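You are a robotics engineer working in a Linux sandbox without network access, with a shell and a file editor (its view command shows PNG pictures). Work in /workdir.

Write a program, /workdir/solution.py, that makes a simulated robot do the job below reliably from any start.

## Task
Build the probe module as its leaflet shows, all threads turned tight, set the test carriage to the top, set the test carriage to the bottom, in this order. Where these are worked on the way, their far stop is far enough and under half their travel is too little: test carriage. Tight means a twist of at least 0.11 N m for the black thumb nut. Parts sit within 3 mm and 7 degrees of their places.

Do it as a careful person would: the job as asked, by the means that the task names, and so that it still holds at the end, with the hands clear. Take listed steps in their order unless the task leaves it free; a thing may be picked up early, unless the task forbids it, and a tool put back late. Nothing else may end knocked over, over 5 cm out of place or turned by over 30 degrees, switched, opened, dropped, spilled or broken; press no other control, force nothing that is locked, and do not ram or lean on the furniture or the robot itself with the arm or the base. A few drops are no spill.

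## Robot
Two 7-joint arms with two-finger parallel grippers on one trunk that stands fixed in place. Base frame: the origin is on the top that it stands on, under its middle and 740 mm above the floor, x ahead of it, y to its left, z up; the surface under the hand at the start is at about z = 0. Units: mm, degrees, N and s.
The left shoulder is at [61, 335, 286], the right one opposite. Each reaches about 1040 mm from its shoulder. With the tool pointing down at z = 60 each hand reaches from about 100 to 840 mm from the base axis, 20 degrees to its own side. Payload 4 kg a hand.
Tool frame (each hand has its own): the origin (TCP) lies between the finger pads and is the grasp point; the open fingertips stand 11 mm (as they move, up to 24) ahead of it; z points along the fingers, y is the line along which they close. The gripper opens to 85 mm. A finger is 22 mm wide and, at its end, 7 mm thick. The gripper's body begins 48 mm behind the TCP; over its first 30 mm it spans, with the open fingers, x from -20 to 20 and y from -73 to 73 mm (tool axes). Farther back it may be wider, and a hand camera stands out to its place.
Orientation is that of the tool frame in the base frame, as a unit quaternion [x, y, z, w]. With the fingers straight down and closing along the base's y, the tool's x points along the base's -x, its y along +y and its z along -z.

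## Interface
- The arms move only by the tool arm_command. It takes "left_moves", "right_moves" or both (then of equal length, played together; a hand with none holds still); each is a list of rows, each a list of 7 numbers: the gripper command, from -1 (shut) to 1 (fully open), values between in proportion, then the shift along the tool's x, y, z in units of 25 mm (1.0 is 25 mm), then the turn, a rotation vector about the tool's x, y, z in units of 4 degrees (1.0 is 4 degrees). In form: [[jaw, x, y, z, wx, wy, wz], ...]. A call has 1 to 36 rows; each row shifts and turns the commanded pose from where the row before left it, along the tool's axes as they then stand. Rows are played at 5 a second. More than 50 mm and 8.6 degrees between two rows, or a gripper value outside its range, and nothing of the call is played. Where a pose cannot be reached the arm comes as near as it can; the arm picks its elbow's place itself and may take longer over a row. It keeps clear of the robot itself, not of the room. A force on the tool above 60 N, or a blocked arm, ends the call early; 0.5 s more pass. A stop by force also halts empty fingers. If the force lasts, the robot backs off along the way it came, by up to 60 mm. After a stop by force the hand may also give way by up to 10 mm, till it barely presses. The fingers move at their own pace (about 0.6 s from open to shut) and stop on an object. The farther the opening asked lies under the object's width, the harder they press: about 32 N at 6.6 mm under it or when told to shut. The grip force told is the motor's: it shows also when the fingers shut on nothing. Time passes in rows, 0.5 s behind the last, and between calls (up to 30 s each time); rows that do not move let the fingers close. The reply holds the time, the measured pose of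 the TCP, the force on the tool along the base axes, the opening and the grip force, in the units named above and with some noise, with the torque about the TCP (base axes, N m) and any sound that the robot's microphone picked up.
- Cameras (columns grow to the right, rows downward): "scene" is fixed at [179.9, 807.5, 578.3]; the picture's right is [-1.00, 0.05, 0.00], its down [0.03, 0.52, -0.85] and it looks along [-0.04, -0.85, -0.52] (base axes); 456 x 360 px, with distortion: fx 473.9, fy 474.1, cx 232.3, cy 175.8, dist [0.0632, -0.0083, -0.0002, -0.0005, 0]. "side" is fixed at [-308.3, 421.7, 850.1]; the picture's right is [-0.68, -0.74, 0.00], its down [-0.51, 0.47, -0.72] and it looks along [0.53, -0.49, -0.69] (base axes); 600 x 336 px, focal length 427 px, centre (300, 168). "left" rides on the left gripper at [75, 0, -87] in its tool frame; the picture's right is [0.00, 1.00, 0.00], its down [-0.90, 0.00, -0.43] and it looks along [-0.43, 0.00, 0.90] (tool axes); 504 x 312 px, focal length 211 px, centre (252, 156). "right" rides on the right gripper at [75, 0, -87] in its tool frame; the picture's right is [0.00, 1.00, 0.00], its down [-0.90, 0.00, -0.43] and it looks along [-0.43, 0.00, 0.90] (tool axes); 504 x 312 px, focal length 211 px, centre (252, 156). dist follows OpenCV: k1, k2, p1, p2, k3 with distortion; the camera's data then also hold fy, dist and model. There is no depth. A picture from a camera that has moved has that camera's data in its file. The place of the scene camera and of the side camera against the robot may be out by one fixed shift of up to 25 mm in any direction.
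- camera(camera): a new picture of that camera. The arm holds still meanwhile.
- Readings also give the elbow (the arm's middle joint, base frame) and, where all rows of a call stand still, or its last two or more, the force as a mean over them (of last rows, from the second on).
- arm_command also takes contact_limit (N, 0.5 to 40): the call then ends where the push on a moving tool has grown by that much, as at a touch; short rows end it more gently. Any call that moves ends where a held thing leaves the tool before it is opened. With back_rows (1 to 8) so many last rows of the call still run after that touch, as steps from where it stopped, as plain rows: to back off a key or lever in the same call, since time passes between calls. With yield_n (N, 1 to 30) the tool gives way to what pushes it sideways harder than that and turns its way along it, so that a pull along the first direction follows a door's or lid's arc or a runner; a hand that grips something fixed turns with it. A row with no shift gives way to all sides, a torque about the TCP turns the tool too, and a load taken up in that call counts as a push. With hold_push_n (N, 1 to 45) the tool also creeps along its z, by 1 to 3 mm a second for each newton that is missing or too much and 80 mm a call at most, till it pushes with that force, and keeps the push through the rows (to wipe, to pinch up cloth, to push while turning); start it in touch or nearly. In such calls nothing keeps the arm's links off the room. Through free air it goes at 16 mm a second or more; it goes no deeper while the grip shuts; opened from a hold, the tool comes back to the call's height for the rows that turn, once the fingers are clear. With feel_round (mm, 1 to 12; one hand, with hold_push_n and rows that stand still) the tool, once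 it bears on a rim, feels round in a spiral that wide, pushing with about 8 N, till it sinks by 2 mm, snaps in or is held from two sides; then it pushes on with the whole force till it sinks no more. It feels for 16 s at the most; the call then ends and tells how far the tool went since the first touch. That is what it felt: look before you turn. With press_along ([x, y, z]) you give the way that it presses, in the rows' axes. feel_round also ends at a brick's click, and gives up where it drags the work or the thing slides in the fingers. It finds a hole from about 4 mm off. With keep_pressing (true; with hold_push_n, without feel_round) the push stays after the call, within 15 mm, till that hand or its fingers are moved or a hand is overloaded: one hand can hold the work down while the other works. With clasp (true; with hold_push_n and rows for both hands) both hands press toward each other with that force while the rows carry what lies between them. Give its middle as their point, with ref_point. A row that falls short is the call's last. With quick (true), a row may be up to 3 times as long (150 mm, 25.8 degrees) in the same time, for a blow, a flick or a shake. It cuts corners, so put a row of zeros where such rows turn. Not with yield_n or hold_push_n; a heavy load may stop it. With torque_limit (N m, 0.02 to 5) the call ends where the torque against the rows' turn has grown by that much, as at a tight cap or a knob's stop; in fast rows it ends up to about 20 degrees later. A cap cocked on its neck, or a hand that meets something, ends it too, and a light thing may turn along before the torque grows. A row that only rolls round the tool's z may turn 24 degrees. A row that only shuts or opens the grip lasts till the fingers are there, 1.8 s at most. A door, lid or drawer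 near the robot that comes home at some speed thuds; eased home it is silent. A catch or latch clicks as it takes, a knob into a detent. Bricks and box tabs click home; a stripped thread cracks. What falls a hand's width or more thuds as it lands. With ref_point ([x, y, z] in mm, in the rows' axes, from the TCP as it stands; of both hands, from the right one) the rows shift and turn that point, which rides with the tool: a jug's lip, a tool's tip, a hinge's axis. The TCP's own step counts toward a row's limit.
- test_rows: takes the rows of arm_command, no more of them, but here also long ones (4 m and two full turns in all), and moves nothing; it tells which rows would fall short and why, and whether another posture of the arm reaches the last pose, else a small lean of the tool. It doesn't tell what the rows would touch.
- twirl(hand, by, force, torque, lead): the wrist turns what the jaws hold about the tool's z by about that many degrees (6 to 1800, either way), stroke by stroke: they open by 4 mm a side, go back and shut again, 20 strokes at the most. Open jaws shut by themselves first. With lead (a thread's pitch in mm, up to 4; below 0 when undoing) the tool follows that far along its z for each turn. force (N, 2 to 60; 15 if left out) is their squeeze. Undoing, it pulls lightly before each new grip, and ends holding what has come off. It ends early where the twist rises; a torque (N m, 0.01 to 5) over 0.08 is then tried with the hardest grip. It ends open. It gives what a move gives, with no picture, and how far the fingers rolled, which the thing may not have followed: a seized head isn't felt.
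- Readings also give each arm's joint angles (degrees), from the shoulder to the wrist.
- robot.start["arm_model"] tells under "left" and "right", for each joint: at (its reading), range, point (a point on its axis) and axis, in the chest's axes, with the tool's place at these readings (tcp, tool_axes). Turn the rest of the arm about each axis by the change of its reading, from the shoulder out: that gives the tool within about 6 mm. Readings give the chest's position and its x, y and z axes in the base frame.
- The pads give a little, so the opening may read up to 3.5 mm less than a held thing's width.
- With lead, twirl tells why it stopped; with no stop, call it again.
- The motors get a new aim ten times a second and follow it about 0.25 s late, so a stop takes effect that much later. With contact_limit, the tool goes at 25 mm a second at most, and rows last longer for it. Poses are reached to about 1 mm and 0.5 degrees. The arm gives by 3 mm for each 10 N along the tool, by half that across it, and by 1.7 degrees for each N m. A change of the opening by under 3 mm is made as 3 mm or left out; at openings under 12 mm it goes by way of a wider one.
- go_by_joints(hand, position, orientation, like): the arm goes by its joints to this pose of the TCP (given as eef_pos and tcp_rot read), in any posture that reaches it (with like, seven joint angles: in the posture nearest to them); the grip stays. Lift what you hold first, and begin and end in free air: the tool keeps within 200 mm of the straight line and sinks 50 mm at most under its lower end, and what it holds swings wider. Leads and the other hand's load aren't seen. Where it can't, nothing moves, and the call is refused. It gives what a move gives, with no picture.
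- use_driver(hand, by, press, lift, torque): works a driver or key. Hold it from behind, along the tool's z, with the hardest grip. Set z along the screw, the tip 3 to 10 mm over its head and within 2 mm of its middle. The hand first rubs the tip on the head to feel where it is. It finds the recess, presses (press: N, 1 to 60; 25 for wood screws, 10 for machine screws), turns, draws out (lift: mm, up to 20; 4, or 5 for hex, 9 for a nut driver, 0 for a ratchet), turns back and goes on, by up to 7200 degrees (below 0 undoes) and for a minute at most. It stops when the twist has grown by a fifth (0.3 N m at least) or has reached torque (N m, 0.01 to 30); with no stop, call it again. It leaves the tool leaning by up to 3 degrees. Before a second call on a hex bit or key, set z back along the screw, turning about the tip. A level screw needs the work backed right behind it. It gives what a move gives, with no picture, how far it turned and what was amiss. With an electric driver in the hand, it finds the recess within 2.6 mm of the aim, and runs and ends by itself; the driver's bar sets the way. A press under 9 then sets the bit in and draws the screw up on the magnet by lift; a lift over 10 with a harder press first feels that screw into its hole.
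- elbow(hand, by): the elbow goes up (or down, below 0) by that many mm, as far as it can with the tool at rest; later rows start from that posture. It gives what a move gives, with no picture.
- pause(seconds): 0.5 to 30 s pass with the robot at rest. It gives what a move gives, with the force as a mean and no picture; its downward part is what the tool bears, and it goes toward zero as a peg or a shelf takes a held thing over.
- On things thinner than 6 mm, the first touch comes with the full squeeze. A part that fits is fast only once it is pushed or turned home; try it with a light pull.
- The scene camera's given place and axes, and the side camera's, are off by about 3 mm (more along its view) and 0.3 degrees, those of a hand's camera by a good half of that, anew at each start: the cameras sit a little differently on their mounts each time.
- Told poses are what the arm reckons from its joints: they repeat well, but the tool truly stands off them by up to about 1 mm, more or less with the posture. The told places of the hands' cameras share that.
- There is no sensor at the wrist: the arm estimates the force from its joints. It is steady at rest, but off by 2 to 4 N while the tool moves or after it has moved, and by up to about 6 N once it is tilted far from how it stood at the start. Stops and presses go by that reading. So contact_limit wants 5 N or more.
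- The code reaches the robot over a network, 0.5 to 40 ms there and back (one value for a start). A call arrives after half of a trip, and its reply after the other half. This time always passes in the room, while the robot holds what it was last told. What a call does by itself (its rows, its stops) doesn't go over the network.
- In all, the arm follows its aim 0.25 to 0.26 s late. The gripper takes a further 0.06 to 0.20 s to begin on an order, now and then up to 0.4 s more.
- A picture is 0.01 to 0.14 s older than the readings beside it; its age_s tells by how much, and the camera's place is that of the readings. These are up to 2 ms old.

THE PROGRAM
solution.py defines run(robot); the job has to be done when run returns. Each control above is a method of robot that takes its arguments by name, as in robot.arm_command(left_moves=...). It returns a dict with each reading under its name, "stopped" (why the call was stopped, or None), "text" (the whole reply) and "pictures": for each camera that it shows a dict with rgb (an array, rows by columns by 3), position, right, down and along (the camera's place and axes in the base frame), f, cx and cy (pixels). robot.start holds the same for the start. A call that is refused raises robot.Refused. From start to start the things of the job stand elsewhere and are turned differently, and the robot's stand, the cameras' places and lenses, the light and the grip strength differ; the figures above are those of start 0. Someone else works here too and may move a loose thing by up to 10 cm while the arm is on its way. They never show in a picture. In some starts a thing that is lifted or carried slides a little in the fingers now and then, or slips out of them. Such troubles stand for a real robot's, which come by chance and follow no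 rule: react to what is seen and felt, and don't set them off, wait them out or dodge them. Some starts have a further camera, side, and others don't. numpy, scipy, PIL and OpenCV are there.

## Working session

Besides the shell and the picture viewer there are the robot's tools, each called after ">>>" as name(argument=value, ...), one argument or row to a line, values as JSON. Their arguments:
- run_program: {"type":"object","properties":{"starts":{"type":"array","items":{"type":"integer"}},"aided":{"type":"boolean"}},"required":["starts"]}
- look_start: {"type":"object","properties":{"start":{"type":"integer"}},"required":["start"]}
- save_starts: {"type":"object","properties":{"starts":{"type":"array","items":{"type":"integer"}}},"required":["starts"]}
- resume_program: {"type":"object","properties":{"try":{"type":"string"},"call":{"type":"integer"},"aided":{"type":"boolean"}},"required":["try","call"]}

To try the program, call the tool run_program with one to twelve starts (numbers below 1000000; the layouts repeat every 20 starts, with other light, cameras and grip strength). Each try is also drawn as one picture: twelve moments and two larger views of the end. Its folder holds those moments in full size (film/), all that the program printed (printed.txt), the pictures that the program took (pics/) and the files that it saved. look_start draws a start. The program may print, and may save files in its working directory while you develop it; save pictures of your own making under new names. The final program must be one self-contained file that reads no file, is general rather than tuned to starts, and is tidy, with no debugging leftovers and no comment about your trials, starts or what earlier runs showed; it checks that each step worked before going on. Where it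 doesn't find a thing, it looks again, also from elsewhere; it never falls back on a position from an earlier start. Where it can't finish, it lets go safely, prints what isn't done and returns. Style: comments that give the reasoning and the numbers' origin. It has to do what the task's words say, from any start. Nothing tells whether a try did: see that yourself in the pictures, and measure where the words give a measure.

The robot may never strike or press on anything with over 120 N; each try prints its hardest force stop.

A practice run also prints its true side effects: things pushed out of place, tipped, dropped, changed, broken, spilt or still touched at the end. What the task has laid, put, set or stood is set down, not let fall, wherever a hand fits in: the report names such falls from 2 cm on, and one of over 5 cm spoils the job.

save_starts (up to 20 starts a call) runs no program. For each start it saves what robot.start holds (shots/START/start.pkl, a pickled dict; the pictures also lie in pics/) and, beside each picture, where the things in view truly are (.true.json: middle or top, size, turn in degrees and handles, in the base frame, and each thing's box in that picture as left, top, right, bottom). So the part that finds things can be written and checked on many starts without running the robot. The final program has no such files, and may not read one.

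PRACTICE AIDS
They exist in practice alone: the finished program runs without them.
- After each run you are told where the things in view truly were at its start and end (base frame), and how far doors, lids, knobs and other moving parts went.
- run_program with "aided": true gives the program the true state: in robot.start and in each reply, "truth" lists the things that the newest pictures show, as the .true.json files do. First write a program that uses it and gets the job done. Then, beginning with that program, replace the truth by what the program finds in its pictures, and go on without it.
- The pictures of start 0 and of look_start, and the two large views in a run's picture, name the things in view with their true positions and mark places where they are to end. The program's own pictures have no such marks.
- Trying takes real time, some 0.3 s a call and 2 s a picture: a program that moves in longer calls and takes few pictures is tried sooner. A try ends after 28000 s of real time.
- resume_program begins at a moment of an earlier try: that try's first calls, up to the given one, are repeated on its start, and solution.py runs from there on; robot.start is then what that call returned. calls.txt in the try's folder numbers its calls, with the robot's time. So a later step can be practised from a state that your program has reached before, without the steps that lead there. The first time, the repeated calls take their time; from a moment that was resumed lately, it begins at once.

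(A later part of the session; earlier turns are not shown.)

View /workdir/tmp/a.png

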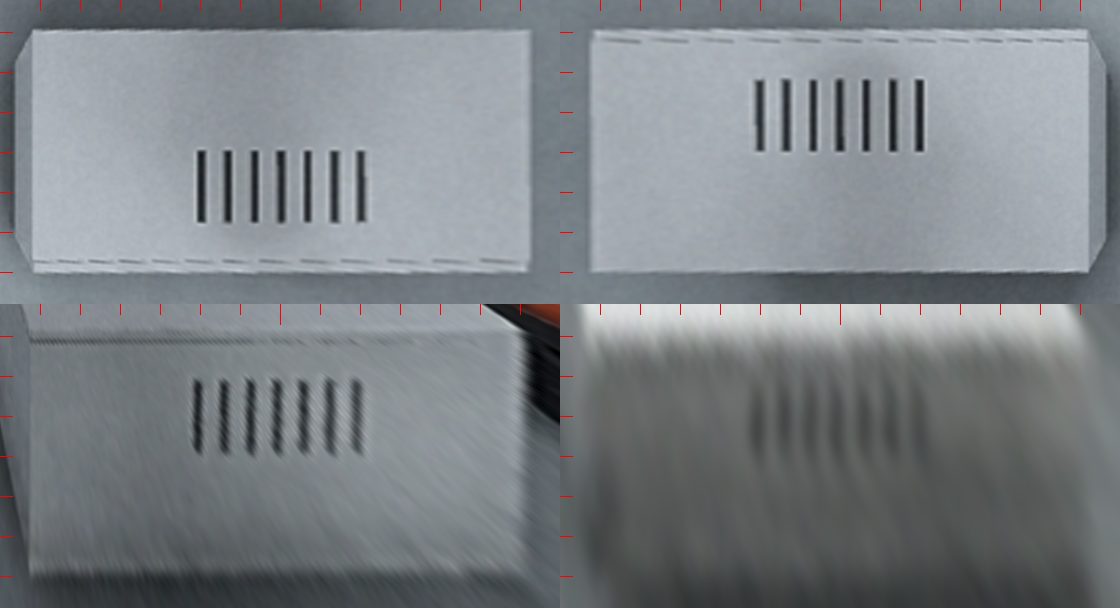

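```bash
cd /workdir && wc -l dev/*.py && cat dev/head.py dev/geom.py dev/chain.py
```

```text
   345 dev/arm.py
    45 dev/base0.py
     6 dev/build.py
    65 dev/chain.py
    47 dev/dbg.py
    13 dev/e1.py
    35 dev/e10.py
    36 dev/e11.py
    19 dev/e12.py
    30 dev/e13.py
    16 dev/e14.py
    25 dev/e15.py
    40 dev/e16.py
    16 dev/e17.py
    43 dev/e2.py
    29 dev/e3.py
    34 dev/e4.py
    10 dev/e5.py
   101 dev/e6.py
    13 dev/e7.py
    11 dev/e8.py
    15 dev/e9.py
     2 dev/ed.py
   485 dev/find.py
    70 dev/ft.py
   253 dev/geom.py
    13 dev/head.py
   917 dev/job.py
    91 dev/kin.py
   166 dev/models.py
   216 dev/see.py
   136 dev/shape.py
  3343 total
"""Builds the probe module on its test stand, then runs the test carriage to the top and to the bottom."""

from collections import defaultdict, namedtuple
from contextlib import suppress
from functools import cached_property, lru_cache
from itertools import compress

import cv2
import numpy as np
from scipy.sparse.csgraph import dijkstra
from scipy.spatial.distance import cdist
from scipy.spatial.transform import Rotation

# ----------------------------------------------------------------------------- geometry

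X, Y, UP = np.eye(3)
FINGERS_DOWN = np.diag([-1.0, 1.0, -1.0])


def unit(v):
    v = np.asarray(v, float)
    return v / np.maximum(np.linalg.norm(v, axis=-1, keepdims=True), 1e-9)


def turn(axis, degrees):
    """Rotation matrices about unit axes; both may be arrays."""
    return Rotation.from_rotvec(np.asarray(axis, float) * np.radians(degrees)[..., None]).as_matrix()


def pointing(yaw, pitch=0.0, roll=0.0):
    """The tool's axes. At yaw 0 the fingers close along y and the camera looks toward +x; pitch tips them that way."""
    return turn(UP, yaw) @ turn(Y, -pitch) @ turn(X, roll) @ FINGERS_DOWN


def wrap(degrees, period=360.0):
    return (degrees + period / 2) % period - period / 2


def angle(a, b):
    return float(np.degrees(np.arccos(np.clip(unit(a) @ unit(b), -1, 1))))


def bearing(v):
    return float(np.degrees(np.arctan2(v[1], v[0])))


def lattice(*ticks):
    return np.stack(np.meshgrid(*ticks, indexing="ij"), -1).reshape(-1, len(ticks)).astype(float)


class Pose:
    """A frame within another: its axes as the columns of R, and its origin p."""

    def __init__(self, p=(0.0, 0.0, 0.0), R=np.eye(3)):
        self.p, self.R = np.array(p, float), np.array(R, float)

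    def __matmul__(self, other):
        if isinstance(other, Pose):
            return Pose(self.R @ other.p + self.p, self.R @ other.R)
        return np.asarray(other, float) @ self.R.T + self.p

    @property
    def inverse(self):
        return Pose(-self.p @ self.R, self.R.T)

    @property
    def z(self):
        return self.R[:, 2]

    @property
    def yaw(self):
        """The heading of the y axis, which stays level when a hand is pitched or a part is laid on its side."""
        return float(np.degrees(np.arctan2(-self.R[0, 1], self.R[1, 1])))

    @property
    def tilt(self):
        return angle(self.z, UP)

    def shifted(self, by):
        return Pose(self.p + by, self.R)

    def turned(self, degrees):
        """Turned about its own z."""
        return Pose(self.p, self.R @ turn(UP, degrees))

    def way_to(self, other, shift, degrees):
        """The poses on the straight way to another, in even steps of at most this shift and turn."""
        twist = Rotation.from_matrix(self.R.T @ other.R).as_rotvec(degrees=True)
        count = int(max(np.linalg.norm(other.p - self.p) / shift, np.linalg.norm(twist) / degrees)) + 1
        return [Pose(self.p + t * (other.p - self.p), self.R @ turn(twist, t)) for t in np.arange(1, count + 1) / count]


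Solid = namedtuple("Solid", "centre half round bore paint axes")


def box(x0, x1, y0, y1, z0, z1, paint=None, well=None, axes=np.eye(3)):
    """A block; `well` is half the size (x, y) of an opening in its top."""
    low, high = np.array([x0, y0, z0], float), np.array([x1, y1, z1], float)
    return Solid(axes @ (low + high) / 2, np.abs(high - low) / 2, False, well, paint, axes)


def rod(radius, z0, z1, paint=None, at=(0.0, 0.0), bore=None, axes=np.eye(3)):
    """A cylinder along the z of `axes`; `bore` is the radius of a hole through it."""
    centre = axes @ np.array([at[0], at[1], (z0 + z1) / 2])
    return Solid(centre, np.array([radius, radius, abs(z1 - z0) / 2]), True, bore, paint, axes)


def stroke(a, b, spacing):
    """Points along a straight edge, and its direction at each."""
    a, b = np.array(a, float), np.array(b, float)
    count = max(2, round(np.linalg.norm(b - a) / spacing))
    return a + (np.arange(count)[:, None] + 0.5) / count * (b - a), np.tile(unit(b - a), (count, 1))


def ring(radius, z, spacing, at=(0.0, 0.0)):
    """Points along a level circle, and its direction at each."""
    a = np.linspace(0, 2 * np.pi, max(10, round(2 * np.pi * radius / spacing)), endpoint=False)
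    c, s = np.cos(a), np.sin(a)
    return np.stack([at[0] + radius * c, at[1] + radius * s, z + 0 * a], 1), np.stack([-s, c, 0 * a], 1)


def joined(pieces):
    return tuple(np.vstack(column) for column in zip(*pieces))


class Shape:
    """A rigid thing made of blocks and cylinders, in a frame of its own.

    Its edges are sampled every `spacing` mm, and `mesh` is the width of gaps in its walls.
    `marks` are further edges on it and `coats` further solids, which are only there to be seen.
    """

    def __init__(self, solids, spacing=1.5, marks=(), mesh=0.0, coats=()):
        self.solids, self.spacing, self.mesh = [*solids, *coats], spacing, mesh
        self.centre = np.array([s.centre for s in self.solids])
        self.half = np.array([s.half for s in self.solids])
        self.axes = np.array([s.axes for s in self.solids])
        self.round = np.array([s.round for s in self.solids])
        self.creases = joined(self.edges(self.solids, spacing) + list(marks))
        self.skin = joined(self.edges(solids, max(spacing, 5)))[0]
        self.middle = (self.skin.min(0) + self.skin.max(0)) / 2
        self.extent = np.ptp(self.skin, axis=0) / 2 + 1
        self.radius = np.linalg.norm(self.skin - self.middle, axis=1).max()

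    @cached_property
    def kernels(self):
        """A few points within each painted solid."""
        points = []
        for s in self.solids:
            if s.paint:
                counts = np.clip(np.round(np.sqrt(s.half / 2)), 1, 6)
                points.append(s.centre + lattice(*[(2 * np.arange(n) + 1) / n - 1 for n in counts]) * s.half @ s.axes.T)
        return np.vstack(points)

    def paints(self, eye):
        """Those of these points at which an eye sees a paint, each with that paint."""
        first = [self.solids[i].paint for i in self.hit(eye, self.kernels).argmin(1)]
        return [(point, paint) for point, paint in zip(self.kernels, first) if paint]

    @staticmethod
    def edges(solids, spacing):
        found = []
        for s in solids:
            x, y, z = s.half
            if s.round:
                pieces = [ring(r, h, spacing) for r in (x, s.bore) if r for h in {-z, z}]
            else:
                loops = [(x, y, -z), (x, y, z)] + ([(*s.bore, z)] if s.bore else [])
                around = [(1, 1), (-1, 1), (-1, -1), (1, -1)]
                pieces = [stroke((i * x, j * y, -z), (i * x, j * y, z), spacing) for i, j in around]
                pieces += [stroke((i * a, j * b, h), (k * a, m * b, h), spacing)
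                           for a, b, h in loops for (i, j), (k, m) in zip(around, around[1:] + around[:1])]
            found += [(p @ s.axes.T + s.centre, way @ s.axes.T) for p, way in pieces]
        return found

    def outline(self, eye):
        """The creases, and the lines along which the cylinders turn away from an eye."""
        pieces = [self.creases]
        for s in self.solids:
            if s.round and s.half[2] > 1:
                e = (eye - s.centre) @ s.axes
                grazing = np.arccos(min(1.0, s.half[0] / max(np.hypot(e[0], e[1]), 1e-6)))
                for a in np.arctan2(e[1], e[0]) + np.array([grazing, -grazing]):
                    x, y = s.half[0] * np.cos(a), s.half[0] * np.sin(a)
                    p, way = stroke((x, y, -s.half[2]), (x, y, s.half[2]), self.spacing)
                    pieces.append((p @ s.axes.T + s.centre, way @ s.axes.T))
        return joined(pieces)

    def hit(self, eye, points, grow=-0.1):
        """How far (0 at the eye, 1 at the point) each sight line runs till it meets each solid; inf for a miss."""
        o = np.einsum("mi,mij->mj", eye - self.centre, self.axes)
        d = np.einsum("ni,mij->nmj", points - eye, self.axes, optimize=True) + 1e-9
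        half = np.maximum(self.half + grow, 1e-3)
        a, b = (-half - o) / d, (half - o) / d
        enter, leave = np.minimum(a, b), np.maximum(a, b)
        if self.round.any():
            r = self.round
            dd = (d[:, r, :2] ** 2).sum(-1)
            od = (d[:, r, :2] * o[r, :2]).sum(-1)
            square = od ** 2 - dd * ((o[r, :2] ** 2).sum(-1) - half[r, 0] ** 2)
            root = np.sqrt(np.maximum(square, 0))
            enter[:, r, :2] = np.where(square > 0, (-od - root) / dd, np.inf)[..., None]
            leave[:, r, :2] = ((-od + root) / dd)[..., None]
        enter, leave = enter.max(-1), leave.min(-1)
        return np.where((enter < leave) & (enter > 0), enter, np.inf)

    def distance(self, points, enough=1e6):
        """From each point to the nearest solid, below zero inside one; no more than `enough` is told."""
        flat = points.reshape(-1, 3).T
        near = (np.abs(flat - self.middle[:, None]) < self.extent[:, None] + enough).all(0)
        local = self.axes.transpose(2, 0, 1).reshape(-1, 3) @ flat[:, near]
        x, y, z = np.abs(local.reshape(3, len(self.solids), -1) - np.einsum("mi,mij->jm", self.centre, self.axes)[..., None])
        x[self.round], y[self.round] = np.sqrt(x[self.round] ** 2 + y[self.round] ** 2), -1e6
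        x, y, z = (v - half[:, None] for v, half in zip((x, y, z), self.half.T))
        outside = np.sqrt(np.maximum(x, 0) ** 2 + np.maximum(y, 0) ** 2 + np.maximum(z, 0) ** 2)
        gap = np.full(len(near), float(enough))
        gap[near] = (outside + np.minimum(np.maximum(np.maximum(x, y), z), 0)).min(0, initial=enough)
        return gap.reshape(points.shape[:-1])


class Thing:
    """A shape and where it is believed to be; the pose is None while that is unknown."""

    def __init__(self, shape, pose=None):
        self.shape, self.pose = shape, pose

    @property
    def middle(self):
        return self.pose @ self.shape.middle

    @property
    def foot(self):
        """The height of its lowest point."""
        return (self.pose @ self.shape.skin)[:, 2].min()

    @property
    def aloft(self):
        """Whether it has come to rest on something tall."""
        return bool(self.foot > 28)

    @property
    def leeway(self):
        """How far its height and its two tilts may be off; next to nothing while it rests on the bench."""
        return [0.01] * 3

    def distance(self, points):
        return self.shape.distance(self.pose.inverse @ points)


def clearance(shape, poses, things, enough=16.0):
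    """The gap between a shape at each of some poses and the nearest thing; no more than `enough` is told."""
    if len(poses) > 40:
        return np.concatenate([clearance(shape, poses[i:i + 40], things, enough) for i in range(0, len(poses), 40)])
    p, R = np.array([pose.p for pose in poses]), np.array([pose.R for pose in poses])
    gap = np.full(len(p), enough)
    for thing in things:
        # In the shape's frame, the thing's middle tells whether it can be near at all.
        middles = ((thing.middle - p)[:, None] @ R)[:, 0]
        near = shape.distance(middles) < thing.shape.radius + enough
        if near.any():
            # Two solids come nearest on an edge of one or the other, so each one's edges are tried against the other.
            shift, spin = ((p[near] - thing.pose.p) @ thing.pose.R)[:, None], thing.pose.R.T @ R[near]
            mine = thing.shape.distance(shape.skin @ spin.transpose(0, 2, 1) + shift, enough).min(1)
            theirs = shape.distance((thing.shape.skin - shift) @ spin, enough).min(1)
            gap[near] = np.minimum(gap[near], np.minimum(mine, theirs))
    return gap

# ----------------------------------------------------------------------------- kinematics

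class Chain:
    """Kinematics of one arm, from the model that the robot tells at the start."""

    def __init__(self, model, chest):
        self.at = np.array(model["at"], float)
        self.range = np.array(model["range"], float)
        self.points = np.array(model["point"], float) + chest
        self.axes = unit(model["axis"])
        self.tcp = np.array(model["tcp"], float) + chest
        self.tool = Rotation.from_matrix(np.array(model["tool_axes"], float).T).as_matrix()
        self.shoulder = self.points[1]
        self.upper = np.linalg.norm(self.points[3] - self.points[1])
        self.fore = np.linalg.norm(self.points[5] - self.points[3])
        self.hand = np.linalg.norm(self.tcp - self.points[5])
        self.sense = -np.sign(self.axes[0, 2])

    def forward(self, q):
        q = np.atleast_2d(q)
        R = np.broadcast_to(np.eye(3), (len(q), 3, 3))
        t = np.zeros((len(q), 3))
        points, axes = [], []
        for j in range(7):
            points.append(R @ self.points[j] + t)
            axes.append(R @ self.axes[j])
            R = R @ turn(self.axes[j], q[:, j] - self.at[j])
            t = points[-1] - R @ self.points[j]
        return R @ self.tcp + t, R @ self.tool, np.stack(points, 1), np.stack(axes, 1)

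    def settle(self, q, p, R, rounds=4):
        q = np.array(np.atleast_2d(q), float)
        for i in range(rounds + 1):
            tcp, tool, points, axes = self.forward(q)
            error = np.hstack([p - tcp, 300 * Rotation.from_matrix(R @ tool.transpose(0, 2, 1)).as_rotvec()])
            if i < rounds:
                J = np.concatenate([np.cross(axes, tcp[:, None] - points), 300 * axes], 2)
                step = J @ np.linalg.solve(J.transpose(0, 2, 1) @ J + 25 * np.eye(6), error[..., None])
                q += np.clip(np.degrees(step[..., 0]), -15, 15)
        return q, np.linalg.norm(error, axis=1)

    def postures(self, p, R, swivel):
        z = R[:, :, 2]
        reach = p - self.hand * z - self.shoulder
        d = np.linalg.norm(reach, axis=1, keepdims=True)
        n = reach / d
        along = np.clip((d ** 2 + self.upper ** 2 - self.fore ** 2) / (2 * d), -self.upper, self.upper - 1)
        up = unit(UP - n * n[:, 2:])
        s = np.radians(swivel)[:, None]
        elbow = n * along + np.sqrt(self.upper ** 2 - along ** 2) * (np.cos(s) * up + np.sin(s) * np.cross(n, up))
        u, f = unit(elbow), unit(reach - elbow)
        a2, a4, a6 = unit(np.cross(UP, u)), unit(np.cross(u, f)), unit(np.cross(f, z))

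        def between(a, b, about):
            return np.degrees(np.arctan2((np.cross(a, b) * about).sum(-1), (a * b).sum(-1)))

        k = self.sense
        q = np.stack([between(np.array([0.0, 1, 0]), a2, -k * UP), between(UP, u, a2), between(a2, a4, k * u),
                      between(u, f, a4), between(a4, a6, k * f), between(f, z, a6),
                      wrap(between(a6, R[:, :, 1], k * z) + 180)], 1)
        back = np.abs(q[:, 2]) > 100
        q[back, :3] = wrap(q[back, :3] * [1, -1, 1] + [180, 0, 180])
        return self.settle(q, p, R)
```

```bash
cd /workdir && cat dev/models.py dev/see.py
```

```text
# ----------------------------------------------------------------------------- what there is
# All sizes were measured on the things themselves, in close pictures from the hand cameras.

# The test stand's frame has its origin on the bench under the middle of the carriage's plate, x toward the column.
PLATE, STUD_TOP, STUD_X = 55.0, 132.0, 49.0
HOLE_X, SLOT_X, POCKET_X = -24.4, -3.2, 21.0
HANDLE = np.array([84.0, -58.0, 51.0])
TRAVEL = 150.0
NEXT_DOOR = 280.0    # from this y on, beyond a line of tape, lies somebody else's kit

CARRIAGE = Shape([
    box(-64, 64, -31, 31, 45, PLATE),
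    box(SLOT_X - 4.1, SLOT_X + 4.1, -21.2, 21.2, PLATE, 64, well=(1.3, 18.4)),
    box(POCKET_X - 17.4, POCKET_X + 17.4, -17.4, 17.4, PLATE, 61.5, well=(14.4, 14.4)),
    rod(3.1, PLATE, STUD_TOP, at=(-STUD_X, 0)),
    rod(3.1, PLATE, STUD_TOP, at=(STUD_X, 0)),
    box(64, 112.4, -20.3, 20.3, 45, 54),
    box(112.4, 133.7, -39.5, 39.5, 45, 103, "black"),
    rod(7.7, 33.8, 77.3, "red", at=HANDLE[[0, 2]], axes=turn(X, 90)),
], 2.5, marks=[ring(7.15, PLATE, 1.5, (HOLE_X, 0))])

COLUMN = Shape([
    box(95.5, 170, -60, 60, 0, 9.6, "black"),
    box(141, 158, -25, 25, 9.6, 275, "black"),
    box(112.4, 163.5, -42, 42, 275, 283.5, "black"),
    rod(5, 9.6, 275, at=(125, 28)),
    rod(5, 9.6, 275, at=(125, -28)),
], 4)

STAND = Shape(CARRIAGE.solids + COLUMN.solids, 4)

# The stand is bolted to its bench, which fills a corner of the room.
WALLS = Shape([box(-700, 600, -700, -500, 0, 1200), box(388, 600, -700, 900, 0, 1200)], 400)

# A card that leans back by 30 degrees from its foot.
LEAFLET = Shape([box(0, 2, -210, 210, 0, 306, "paper", axes=turn(Y, 30))], 8)

# What the robot itself has on the bench, in the base frame: the mast with its bracket, and the arms' feet.
# A foot's radius is 56 mm, but the robot refuses to come as near to it as that.
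MAST = Shape([rod(54, 0, 70), box(-80, 72, -54, 54, 70, 104), box(-300, 10, -35, 35, 104, 900)], 15)
ARM_FOOT = Shape([rod(68, -290, 55)], 15)

# A part's frame has its origin in the middle of its underside and is turned as the stand's is once it is in place.
# The fingers close along its y axis, on the first solid of its shape.
#   period: the turn that leaves it the same (0 for a round one)
#   rests: the other ways it can lie on the bench, as degrees by which it is tipped about its y axis
#   low: how far down the fingertips may go, so that they stay clear of the plate when it is home
#   seat, mouth: the height of its origin when home, and when it first meets what takes it
#   push: the force that brings it home, in N
Kind = namedtuple("Kind", "name shape period rests low seat mouth push", defaults=[(), 0, 0, 0, 0])

BUSH = Kind("guide bush", Shape([rod(10.8, 10, 20, "brass", bore=4.4), rod(6.7, 0, 10, "brass")]),
            0, (90, 180), 12, PLATE - 10, PLATE, 15)
PLUNGER = Kind("plunger", Shape([rod(8.8, 34.3, 44.3, "red"), rod(3.9, 0, 34.3), rod(3.4, 44.3, 56)]),
               0, (84,), 36, PLATE - 24.3, PLATE + 10, 6)
SPRING = Kind("spring", Shape([rod(6.1, 0, 34, "blue")], 1.0, mesh=6),
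              0, (90,), 10, PLATE + 20, PLATE + 32, 5)
BOARD = Kind("sensor board", Shape([box(-0.8, 0.8, -18, 18, 0, 40, "green"), box(-2.3, 2.3, -6, 6, 19, 31, "black")],
                                   coats=[box(-1, 1, -18, 18, 0, 7, "brass")]),
             180, (90,), 19, PLATE, 64, 15)
MOTOR = Kind("motor", Shape([box(-13.4, 13.4, -13.4, 13.4, 5.5, 24, "black"), box(-13.6, 13.6, -13.6, 13.6, 24, 30, "steel"),
                             box(-13.6, 13.6, -13.6, 13.6, 0, 5.5), rod(2.5, 30, 42)]),
             90, (90,), 13, PLATE, 61.5, 12)
# From nearby, a boss and four screws show on the motor's top.
MOTOR_IN_DETAIL = Shape(MOTOR.shape.solids, marks=[ring(7.5, 30, 1.5)] + [
    ring(1.7, 30, 1.5, at) for at in lattice([-10.3, 10.3], [-10.3, 10.3])])
WHEEL = Kind("encoder wheel", Shape([rod(10.5, 0, 11.5, "yellow", bore=2.7)]),
             0, (90,), 2.5, PLATE + 33, PLATE + 42, 28)
# A tube is as grey as the bench, so its dark bore is made much of.
TUBE = Kind("spacer tube", Shape([rod(7.45, 0, 58, "steel", bore=3.75), rod(3.75, 58, 58.02, "dark")]),
            0, (90,), 34, PLATE, STUD_TOP, 6)
COVER = Kind("cover", Shape([box(-62, 62, -28, 28, 0, 60.7, "white")], 2.5, [ring(3.7, 60.7, 1, (x, 0)) for x in (-STUD_X, STUD_X)]),
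             180, (), 38, PLATE, STUD_TOP - 58, 8)
# A nut slides 10 mm down its stud before the thread takes; turning then brings it onto the cover.
NUT = Kind("thumb nut", Shape([rod(9.7, 4, 14, "black", bore=3.2), rod(6, 0, 4, "black")]),
           0, (90, 180), 3, STUD_TOP - 10, STUD_TOP, 5)
NUT_TIGHT, THREAD_PITCH = PLATE + 60.7, 1.0

# The wooden holder's frame is that of the sensor board that stands in it.
HOLDER = Kind("holder", Shape([
    box(-96, -60, -18, 18, 0, 24, "wood"),
    box(-60, -7.7, -18, 18, 0, 5.3, "wood"),
    box(-7.7, 7.7, -25, 25, 0, 14, "wood", well=(2.4, 19.9)),
], 2.5, marks=[ring(4.9, 24, 1.5, (-78, 0))]), 360, (), 5)

# Whatever else stands about, such as the small modules of the kit next door.
STRANGER = Kind("other thing", Shape([rod(14, 0, 28, "odd")], 3), 0)

# The leaflet's steps 2 to 10: each part, and how far along the plate it goes.
STEPS = [(BUSH, HOLE_X), (PLUNGER, HOLE_X), (SPRING, HOLE_X), (BOARD, SLOT_X), (MOTOR, POCKET_X), (WHEEL, POCKET_X),
         (TUBE, STUD_X), (TUBE, -STUD_X), (COVER, 0.0), (NUT, STUD_X), (NUT, -STUD_X)]


def width(kind, grip=None):
    """How far apart the pads are on a part. `grip` is its pose in the tool frame; it may be held by its ends."""
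    if grip and abs(grip.z[1]) > 0.9:
        return np.ptp(kind.shape.skin[:, 2])
    return 2 * kind.shape.solids[0].half[1]


def resting(kind, tipped=0):
    """The pose of a part that rests on the bench at the origin, tipped by so many degrees."""
    pose = Pose(R=turn(Y, float(tipped)))
    middle = pose @ kind.shape.middle
    return pose.shifted([-middle[0] * bool(tipped), 0, -(pose @ kind.shape.skin)[:, 2].min()])


class Part(Thing):
    """A part, or a sighting of one with its score.

    A traced one was put there by hand or found after a fall, so it is not mistaken for a look-alike later.
    One that has come to rest at an odd angle or height keeps the views that it was found in.
    """

    def __init__(self, kind, pose, score=0.0, traced=False):
        super().__init__(kind.shape, pose)
        self.kind, self.score, self.traced, self.views = kind, score, traced, []

    @property
    def leeway(self):
        # A lying plunger may rest on its head alone or on its rod too.
        return [2, 4, 4] if self.views or self.aloft else [0.7, 2, 2] if self.kind is PLUNGER and self.lying else super().leeway

    @property
    def lying(self):
        return 20 < self.pose.tilt < 160

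    @property
    def in_holder(self):
        return self.kind is BOARD and not self.lying and self.foot < 3

    @property
    def top(self):
        return self.pose @ (self.shape.skin[:, 2].max() * UP)

    def overlaps(self, other):
        """Whether the two cannot both be there."""
        apart = np.linalg.norm(self.middle - other.middle)
        if apart < 10 or np.linalg.norm(self.pose @ self.shape.centre[0] - other.pose @ other.shape.centre[0]) < 10:
            return True
        if apart < 70 and STRANGER in (self.kind, other.kind) and (self.lying or other.lying):
            return clearance(self.shape, [self.pose], [other])[0] < 0
        return apart < 70 and min(self.distance(other.middle), other.distance(self.middle)) < 3


def fingertip(opening):
    """How far the fingertips stand ahead of the TCP: the fingers swing on links of 57.5 mm."""
    return np.sqrt(57.5 ** 2 - (opening / 2 - 5.7) ** 2) - 33


@lru_cache(None)
def gripper(opening):
    """The hand in the tool frame: pads, knuckles and linkage, then the body, its plug, the camera and the wrist's camera."""
    h, t = opening / 2, fingertip(opening)
    solids = []
    for side in (1, -1):
        solids += [box(-11, 11, side * h, side * (h + 7), t - 37.5, t),
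                   box(-9, 9, side * (h + 7), side * (h + 13), t - 40, t - 15),
                   box(-20, 20, side * (h + 1), side * (h + 16), -60, t - 37),
                   box(-14, 14, side * (h + 16), side * (h + 32), -70, t - 42)]
    wide = max(63, h + 32)
    solids += [box(-20, 20, -wide, wide, -100, -48), rod(38, -190, -100), box(-55, -30, -17, 17, -116, -80),
               box(65, 98, -12, 12, -112, -80), box(38, 65, -8, 8, -126, -98), box(38, 81, -45, 45, -163, -135)]
    return Shape(solids, 6)


# ----------------------------------------------------------------------------- seeing

def finger_edges():
    """The sharp edges of the wide-open fingers and of the palm, in the tool frame."""
    lines = [((11, 44, 7.6), (11, 49, 7.6)), ((-9, 42.85, 11.15), (7, 42.85, 11.2)), ((-11, 42.85, -24), (-11, 42.85, 8)),
             ((11, 44.2, -24), (11, 44.15, 7)), ((11, 49.4, -24), (11, 49.4, 0)), ((11, 45, -26.45), (11, 49, -26.45)),
             ((12, 8.5, -49.6), (12, 14.5, -49.6)), ((12, 1.5, -51.25), (12, 6.5, -49.9))]
    return joined([stroke(np.multiply(a, [1, side, 1]), np.multiply(b, [1, side, 1]), 1.2) for a, b in lines for side in (1, -1)])


def in_sight(eye, points, things):
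    """Which points can be seen from an eye past these things."""
    seen = np.ones(len(points), bool)
    if things and len(points):
        middles = np.array([thing.middle for thing in things]) - eye
        along = np.maximum(middles @ unit(points - eye).T, 0)
        passing = (middles ** 2).sum(1)[:, None] - along ** 2
        for thing, near in zip(things, passing < np.square([[thing.shape.radius + 2] for thing in things])):
            near &= seen
            if near.any():
                back = thing.pose.inverse
                seen[near] = thing.shape.hit(back @ eye, back @ points[near], 0.7).min(1) > 1
    return seen


Edges = namedtuple("Edges", "points pixels normals")


class View:
    """A picture, the true place of the camera that took it, and the hand that shows in it."""

    def __init__(self, picture, camera, own=()):
        self.picture, self.camera, self.own = picture, camera, list(own)
        self.rgb, self.f = np.asarray(picture["rgb"], np.float32), picture["f"]
        self.centre = np.array([picture["cx"], picture["cy"]]) - 0.5    # the told centre counts from the pixels' corner
        self.size = np.array(self.rgb.shape[1::-1])
        self.filled = {}

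    def suited_to(self, thing):
        """The view in which a thing shows as one body: the bright gaps between a spring's coils are filled."""
        radius = min(round(thing.shape.mesh / 2 * self.f / np.linalg.norm(thing.middle - self.camera.p)), 6)
        if radius and radius not in self.filled:
            rgb = cv2.morphologyEx(self.rgb, cv2.MORPH_OPEN, cv2.getStructuringElement(cv2.MORPH_ELLIPSE, (2 * radius + 1,) * 2))
            self.filled[radius] = View({**self.picture, "rgb": rgb}, self.camera, self.own)
        return self.filled.get(radius, self)

    def project(self, points):
        local = (points - self.camera.p) @ self.camera.R
        return local[..., :2] / np.maximum(local[..., 2:], 1) * self.f + self.centre

    def inside(self, pixels):
        return ((pixels > 3) & (pixels < self.size - 4)).all(-1)

    def shows(self, points, others=()):
        """Which points lie in the picture with neither the hand nor one of the other things before them."""
        seen = self.inside(self.project(points))
        seen[seen] = in_sight(self.camera.p, points[seen], [*self.own, *others])
        return seen

    def edges(self, points, ways):
        """Edge points in the picture; those of edges that point at the camera are left out."""
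        pixels = self.project(points)
        along = self.project(points + 0.1 * ways) - pixels
        keep = np.linalg.norm(along, axis=1) * np.linalg.norm(points - self.camera.p, axis=1) > 0.03 * self.f
        return Edges(points[keep], pixels[keep], unit(along[keep])[:, ::-1] * [1, -1])

    def outline(self, thing, others=()):
        eye = thing.pose.inverse @ self.camera.p
        points, ways = thing.shape.outline(eye)
        seen = thing.shape.hit(eye, points).min(1) > 1
        points, ways = thing.pose @ points[seen], ways[seen] @ thing.pose.R.T
        seen = self.shows(points, others)
        return self.edges(points[seen], ways[seen])

    @cached_property
    def gradient(self):
        smooth = cv2.GaussianBlur(self.rgb, (0, 0), 0.6)
        return cv2.Scharr(smooth, -1, 1, 0) / 32, cv2.Scharr(smooth, -1, 0, 1) / 32

    @cached_property
    def faint(self):
        """The gradient below which an edge is not told from grain and soft shadows: three times the usual one."""
        gx, gy = self.gradient
        return float(np.sqrt(9 * np.median((gx * gx + gy * gy).sum(2)) + 4))

    @cached_property
    def grain(self):
        """The edge direction at each pixel as (cos, sin) of twice its angle, fading where the edge is faint."""
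        gx, gy = self.gradient
        xx, yy, xy = (gx * gx).sum(2), (gy * gy).sum(2), (gx * gy).sum(2)
        return np.dstack([xx - yy, 2 * xy]) / (xx + yy + self.faint ** 2)[..., None]

    @cached_property
    def rays(self):
        """The sight line of each pixel, in the base frame."""
        pixels = (np.dstack(np.meshgrid(*map(np.arange, self.size))) - self.centre) / self.f
        return (pixels @ self.camera.R[:, :2].T + self.camera.z).astype(np.float32)

    @cached_property
    def level_grain(self):
        """The same for the heading that each pixel's edge has in the room if it is a level one."""
        across = np.arctan2(self.grain[..., 1], self.grain[..., 0]) / 2
        along = np.dstack([-np.sin(across), np.cos(across)]) @ self.camera.R[:, :2].T
        level = along * self.rays[..., 2:] - self.rays * along[..., 2:]
        twice = 2 * np.arctan2(level[..., 1], level[..., 0])
        return (np.dstack([np.cos(twice), np.sin(twice)]) * np.linalg.norm(self.grain, axis=2, keepdims=True)).astype(np.float32)

    def agreement(self, edges, shifts, grain=None):
        """For each shift of a thing, how well (-1 to 1) each of its edge points lies on an edge of its own direction."""
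        nx, ny = edges.normals.T
        found = sample(self.grain if grain is None else grain, self.project(edges.points + shifts[:, None]))
        return found[..., 0] * (nx * nx - ny * ny) + found[..., 1] * 2 * nx * ny

    def offsets(self, edges, reach):
        """How far along its normal each point has to go to the picture's nearest edge, and how sure that edge is."""
        steps = np.arange(-reach - 0.5, reach + 0.6, 0.25)
        where = edges.pixels[:, None] + steps[:, None] * edges.normals[:, None]
        gx, gy = (sample(g, where, cv2.INTER_CUBIC) for g in self.gradient)
        nx, ny = edges.normals.T[..., None, None]
        across, along = np.linalg.norm(gx * nx + gy * ny, axis=2), np.linalg.norm(gx * ny - gy * nx, axis=2)
        middle = across[:, 2:-2]
        peak = (middle >= across[:, 1:-3]) & (middle > across[:, 3:-1]) & (middle > 2 * along[:, 2:-2])
        merit = peak * np.sqrt(middle) * np.exp(-(steps[2:-2] / reach) ** 2)
        best = merit.argmax(1) + 2
        before, top, after = (across[np.arange(len(best)), best + k] for k in (-2, 0, 2))
        between = np.clip((before - after) / 2 / np.minimum(before - 2 * top + after, -1e-6), -1, 1)
        return steps[best] + between / 2, (merit.max(1) > 0) * top ** 2 / (top ** 2 + 4 * self.faint ** 2)


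def sample(image, pixels, how=cv2.INTER_LINEAR):
    return cv2.remap(image, pixels.astype(np.float32), None, how)


def fit(pose, edges_at, views, spread, axes=np.eye(3), reaches=(3, 2, 1.5, 1.5)):
    """Moves a pose till the edges that `edges_at(pose, view)` gives lie on the pictures' edges.

    `spread` is how far off the pose may be: mm along the `axes`, then degrees about them.
    """
    prior = np.diag(1 / np.square(spread, dtype=float))
    step = np.zeros(6)
    fitted = pose
    for reach in reaches:
        normal, pull = prior.copy(), -prior @ step
        for view in views:
            edges = edges_at(fitted, view)
            if len(edges.points) < 4:
                continue
            offset, sure = view.offsets(edges, reach)
            # An edge is good to 0.3 px, and some four neighbouring points share their error.
            weight = sure / (1 + (offset / (0.3 * reach)) ** 2) ** 2 / (4 * 0.3 ** 2)
            local = view.camera.inverse @ edges.points
            slope = np.column_stack([edges.normals, -(edges.normals * local[:, :2]).sum(1) / local[:, 2]])
            slope = slope * view.f / local[:, 2:] @ view.camera.R.T
            jacobian = np.hstack([slope @ axes, np.radians(np.cross(edges.points - fitted.p, slope) @ axes)])
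            normal += jacobian.T @ (jacobian * weight[:, None])
            pull += jacobian.T @ (weight * offset)
        step += np.linalg.solve(normal, pull)
        fitted = Pose(pose.p + axes @ step[:3], turn(axes @ step[3:], 1) @ pose.R)
    return fitted


def camera_mount(pictures, nominal):
    """Where a hand's camera truly sits on the tool, from where the open fingers show in its pictures."""
    points, ways = finger_edges()
    points, ways = nominal.inverse @ points, ways @ nominal.R
    views = [View(picture, Pose()) for picture in pictures]
    # The mount is off by about 1 mm across the view, 2 mm along it and 0.1 degrees.
    shifts = lattice(np.arange(-4, 4.1, 0.5), np.arange(-4, 4.1, 0.5), np.arange(-7, 7.1))
    score = sum(view.agreement(view.edges(points, ways), shifts).mean(1) for view in views)
    seen = fit(Pose(shifts[score.argmax()]), lambda pose, view: view.edges(pose @ points, ways), views,
               [1, 1, 2, 0.1, 0.1, 0.1])
    return nominal @ seen.inverse


def match(thing, views, others=(), shifts=np.zeros((1, 3))):
    """For each shift of a thing, the share of its outline that the pictures bear out; a mere glimpse counts for less."""
    total, count = np.zeros(len(shifts)), 0
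    for view in views:
        edges = view.outline(thing, others)
        n = len(edges.points)
        if n:
            every = n // 60 + 1 if len(shifts) > 1 else 1
            total += n * view.agreement(Edges(*(column[::every] for column in edges)), shifts).mean(1)
            count += n
    return total / max(count, 50)


def evenness(thing, views, others):
    """1 if a thing's outline is borne out in every direction, down to 0 if not: two parallel lines do not make a tube."""
    directions = turn(UP, np.arange(0, 180.0, 45))[:, :2, 0]
    worst = usual = 0.0
    for view in views:
        edges = view.outline(thing, others)
        if len(edges.points):
            borne = view.agreement(edges, np.zeros((1, 3)))[0]
            weights = (directions @ edges.normals.T) ** 4
            worst += len(borne) * ((weights @ borne + 3 * borne.mean()) / (weights.sum(1) + 3)).min()
            usual += borne.sum()
    # A real thing's worst direction is borne out about three quarters as well as its usual one.
    return np.sqrt(np.clip(worst / max(0.75 * usual, 1), 0, 1))


def refine(thing, views, others, spread, axes=np.eye(3), search=4.0, swing=0.0):
    """The thing's pose by these pictures, looked for within `search` mm and `swing` degrees of its present one."""
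    step = max(0.8, search / 6)
    shifts = lattice(*[np.arange(-search, search + 0.1, step) if s > 1 else [0] for s in spread[:3]]) @ axes.T
    turns = int(np.radians(swing) * thing.shape.radius / step / 1.5)
    tries = []
    for yaw in np.arange(-turns, turns + 1) * swing / max(turns, 1):
        turned = turn(axes[:, 2], yaw) @ thing.pose.R
        pose = Pose(thing.middle - turned @ thing.shape.middle, turned)
        scores = match(Thing(thing.shape, pose), views, others, shifts) - 1e-4 * (np.linalg.norm(shifts, axis=1) + abs(yaw))
        tries.append((scores.max(), pose.shifted(shifts[scores.argmax()])))
    start = max(tries, key=lambda t: t[0])[1]
    return fit(start, lambda pose, view: view.outline(Thing(thing.shape, pose), others), views, spread, axes)
```

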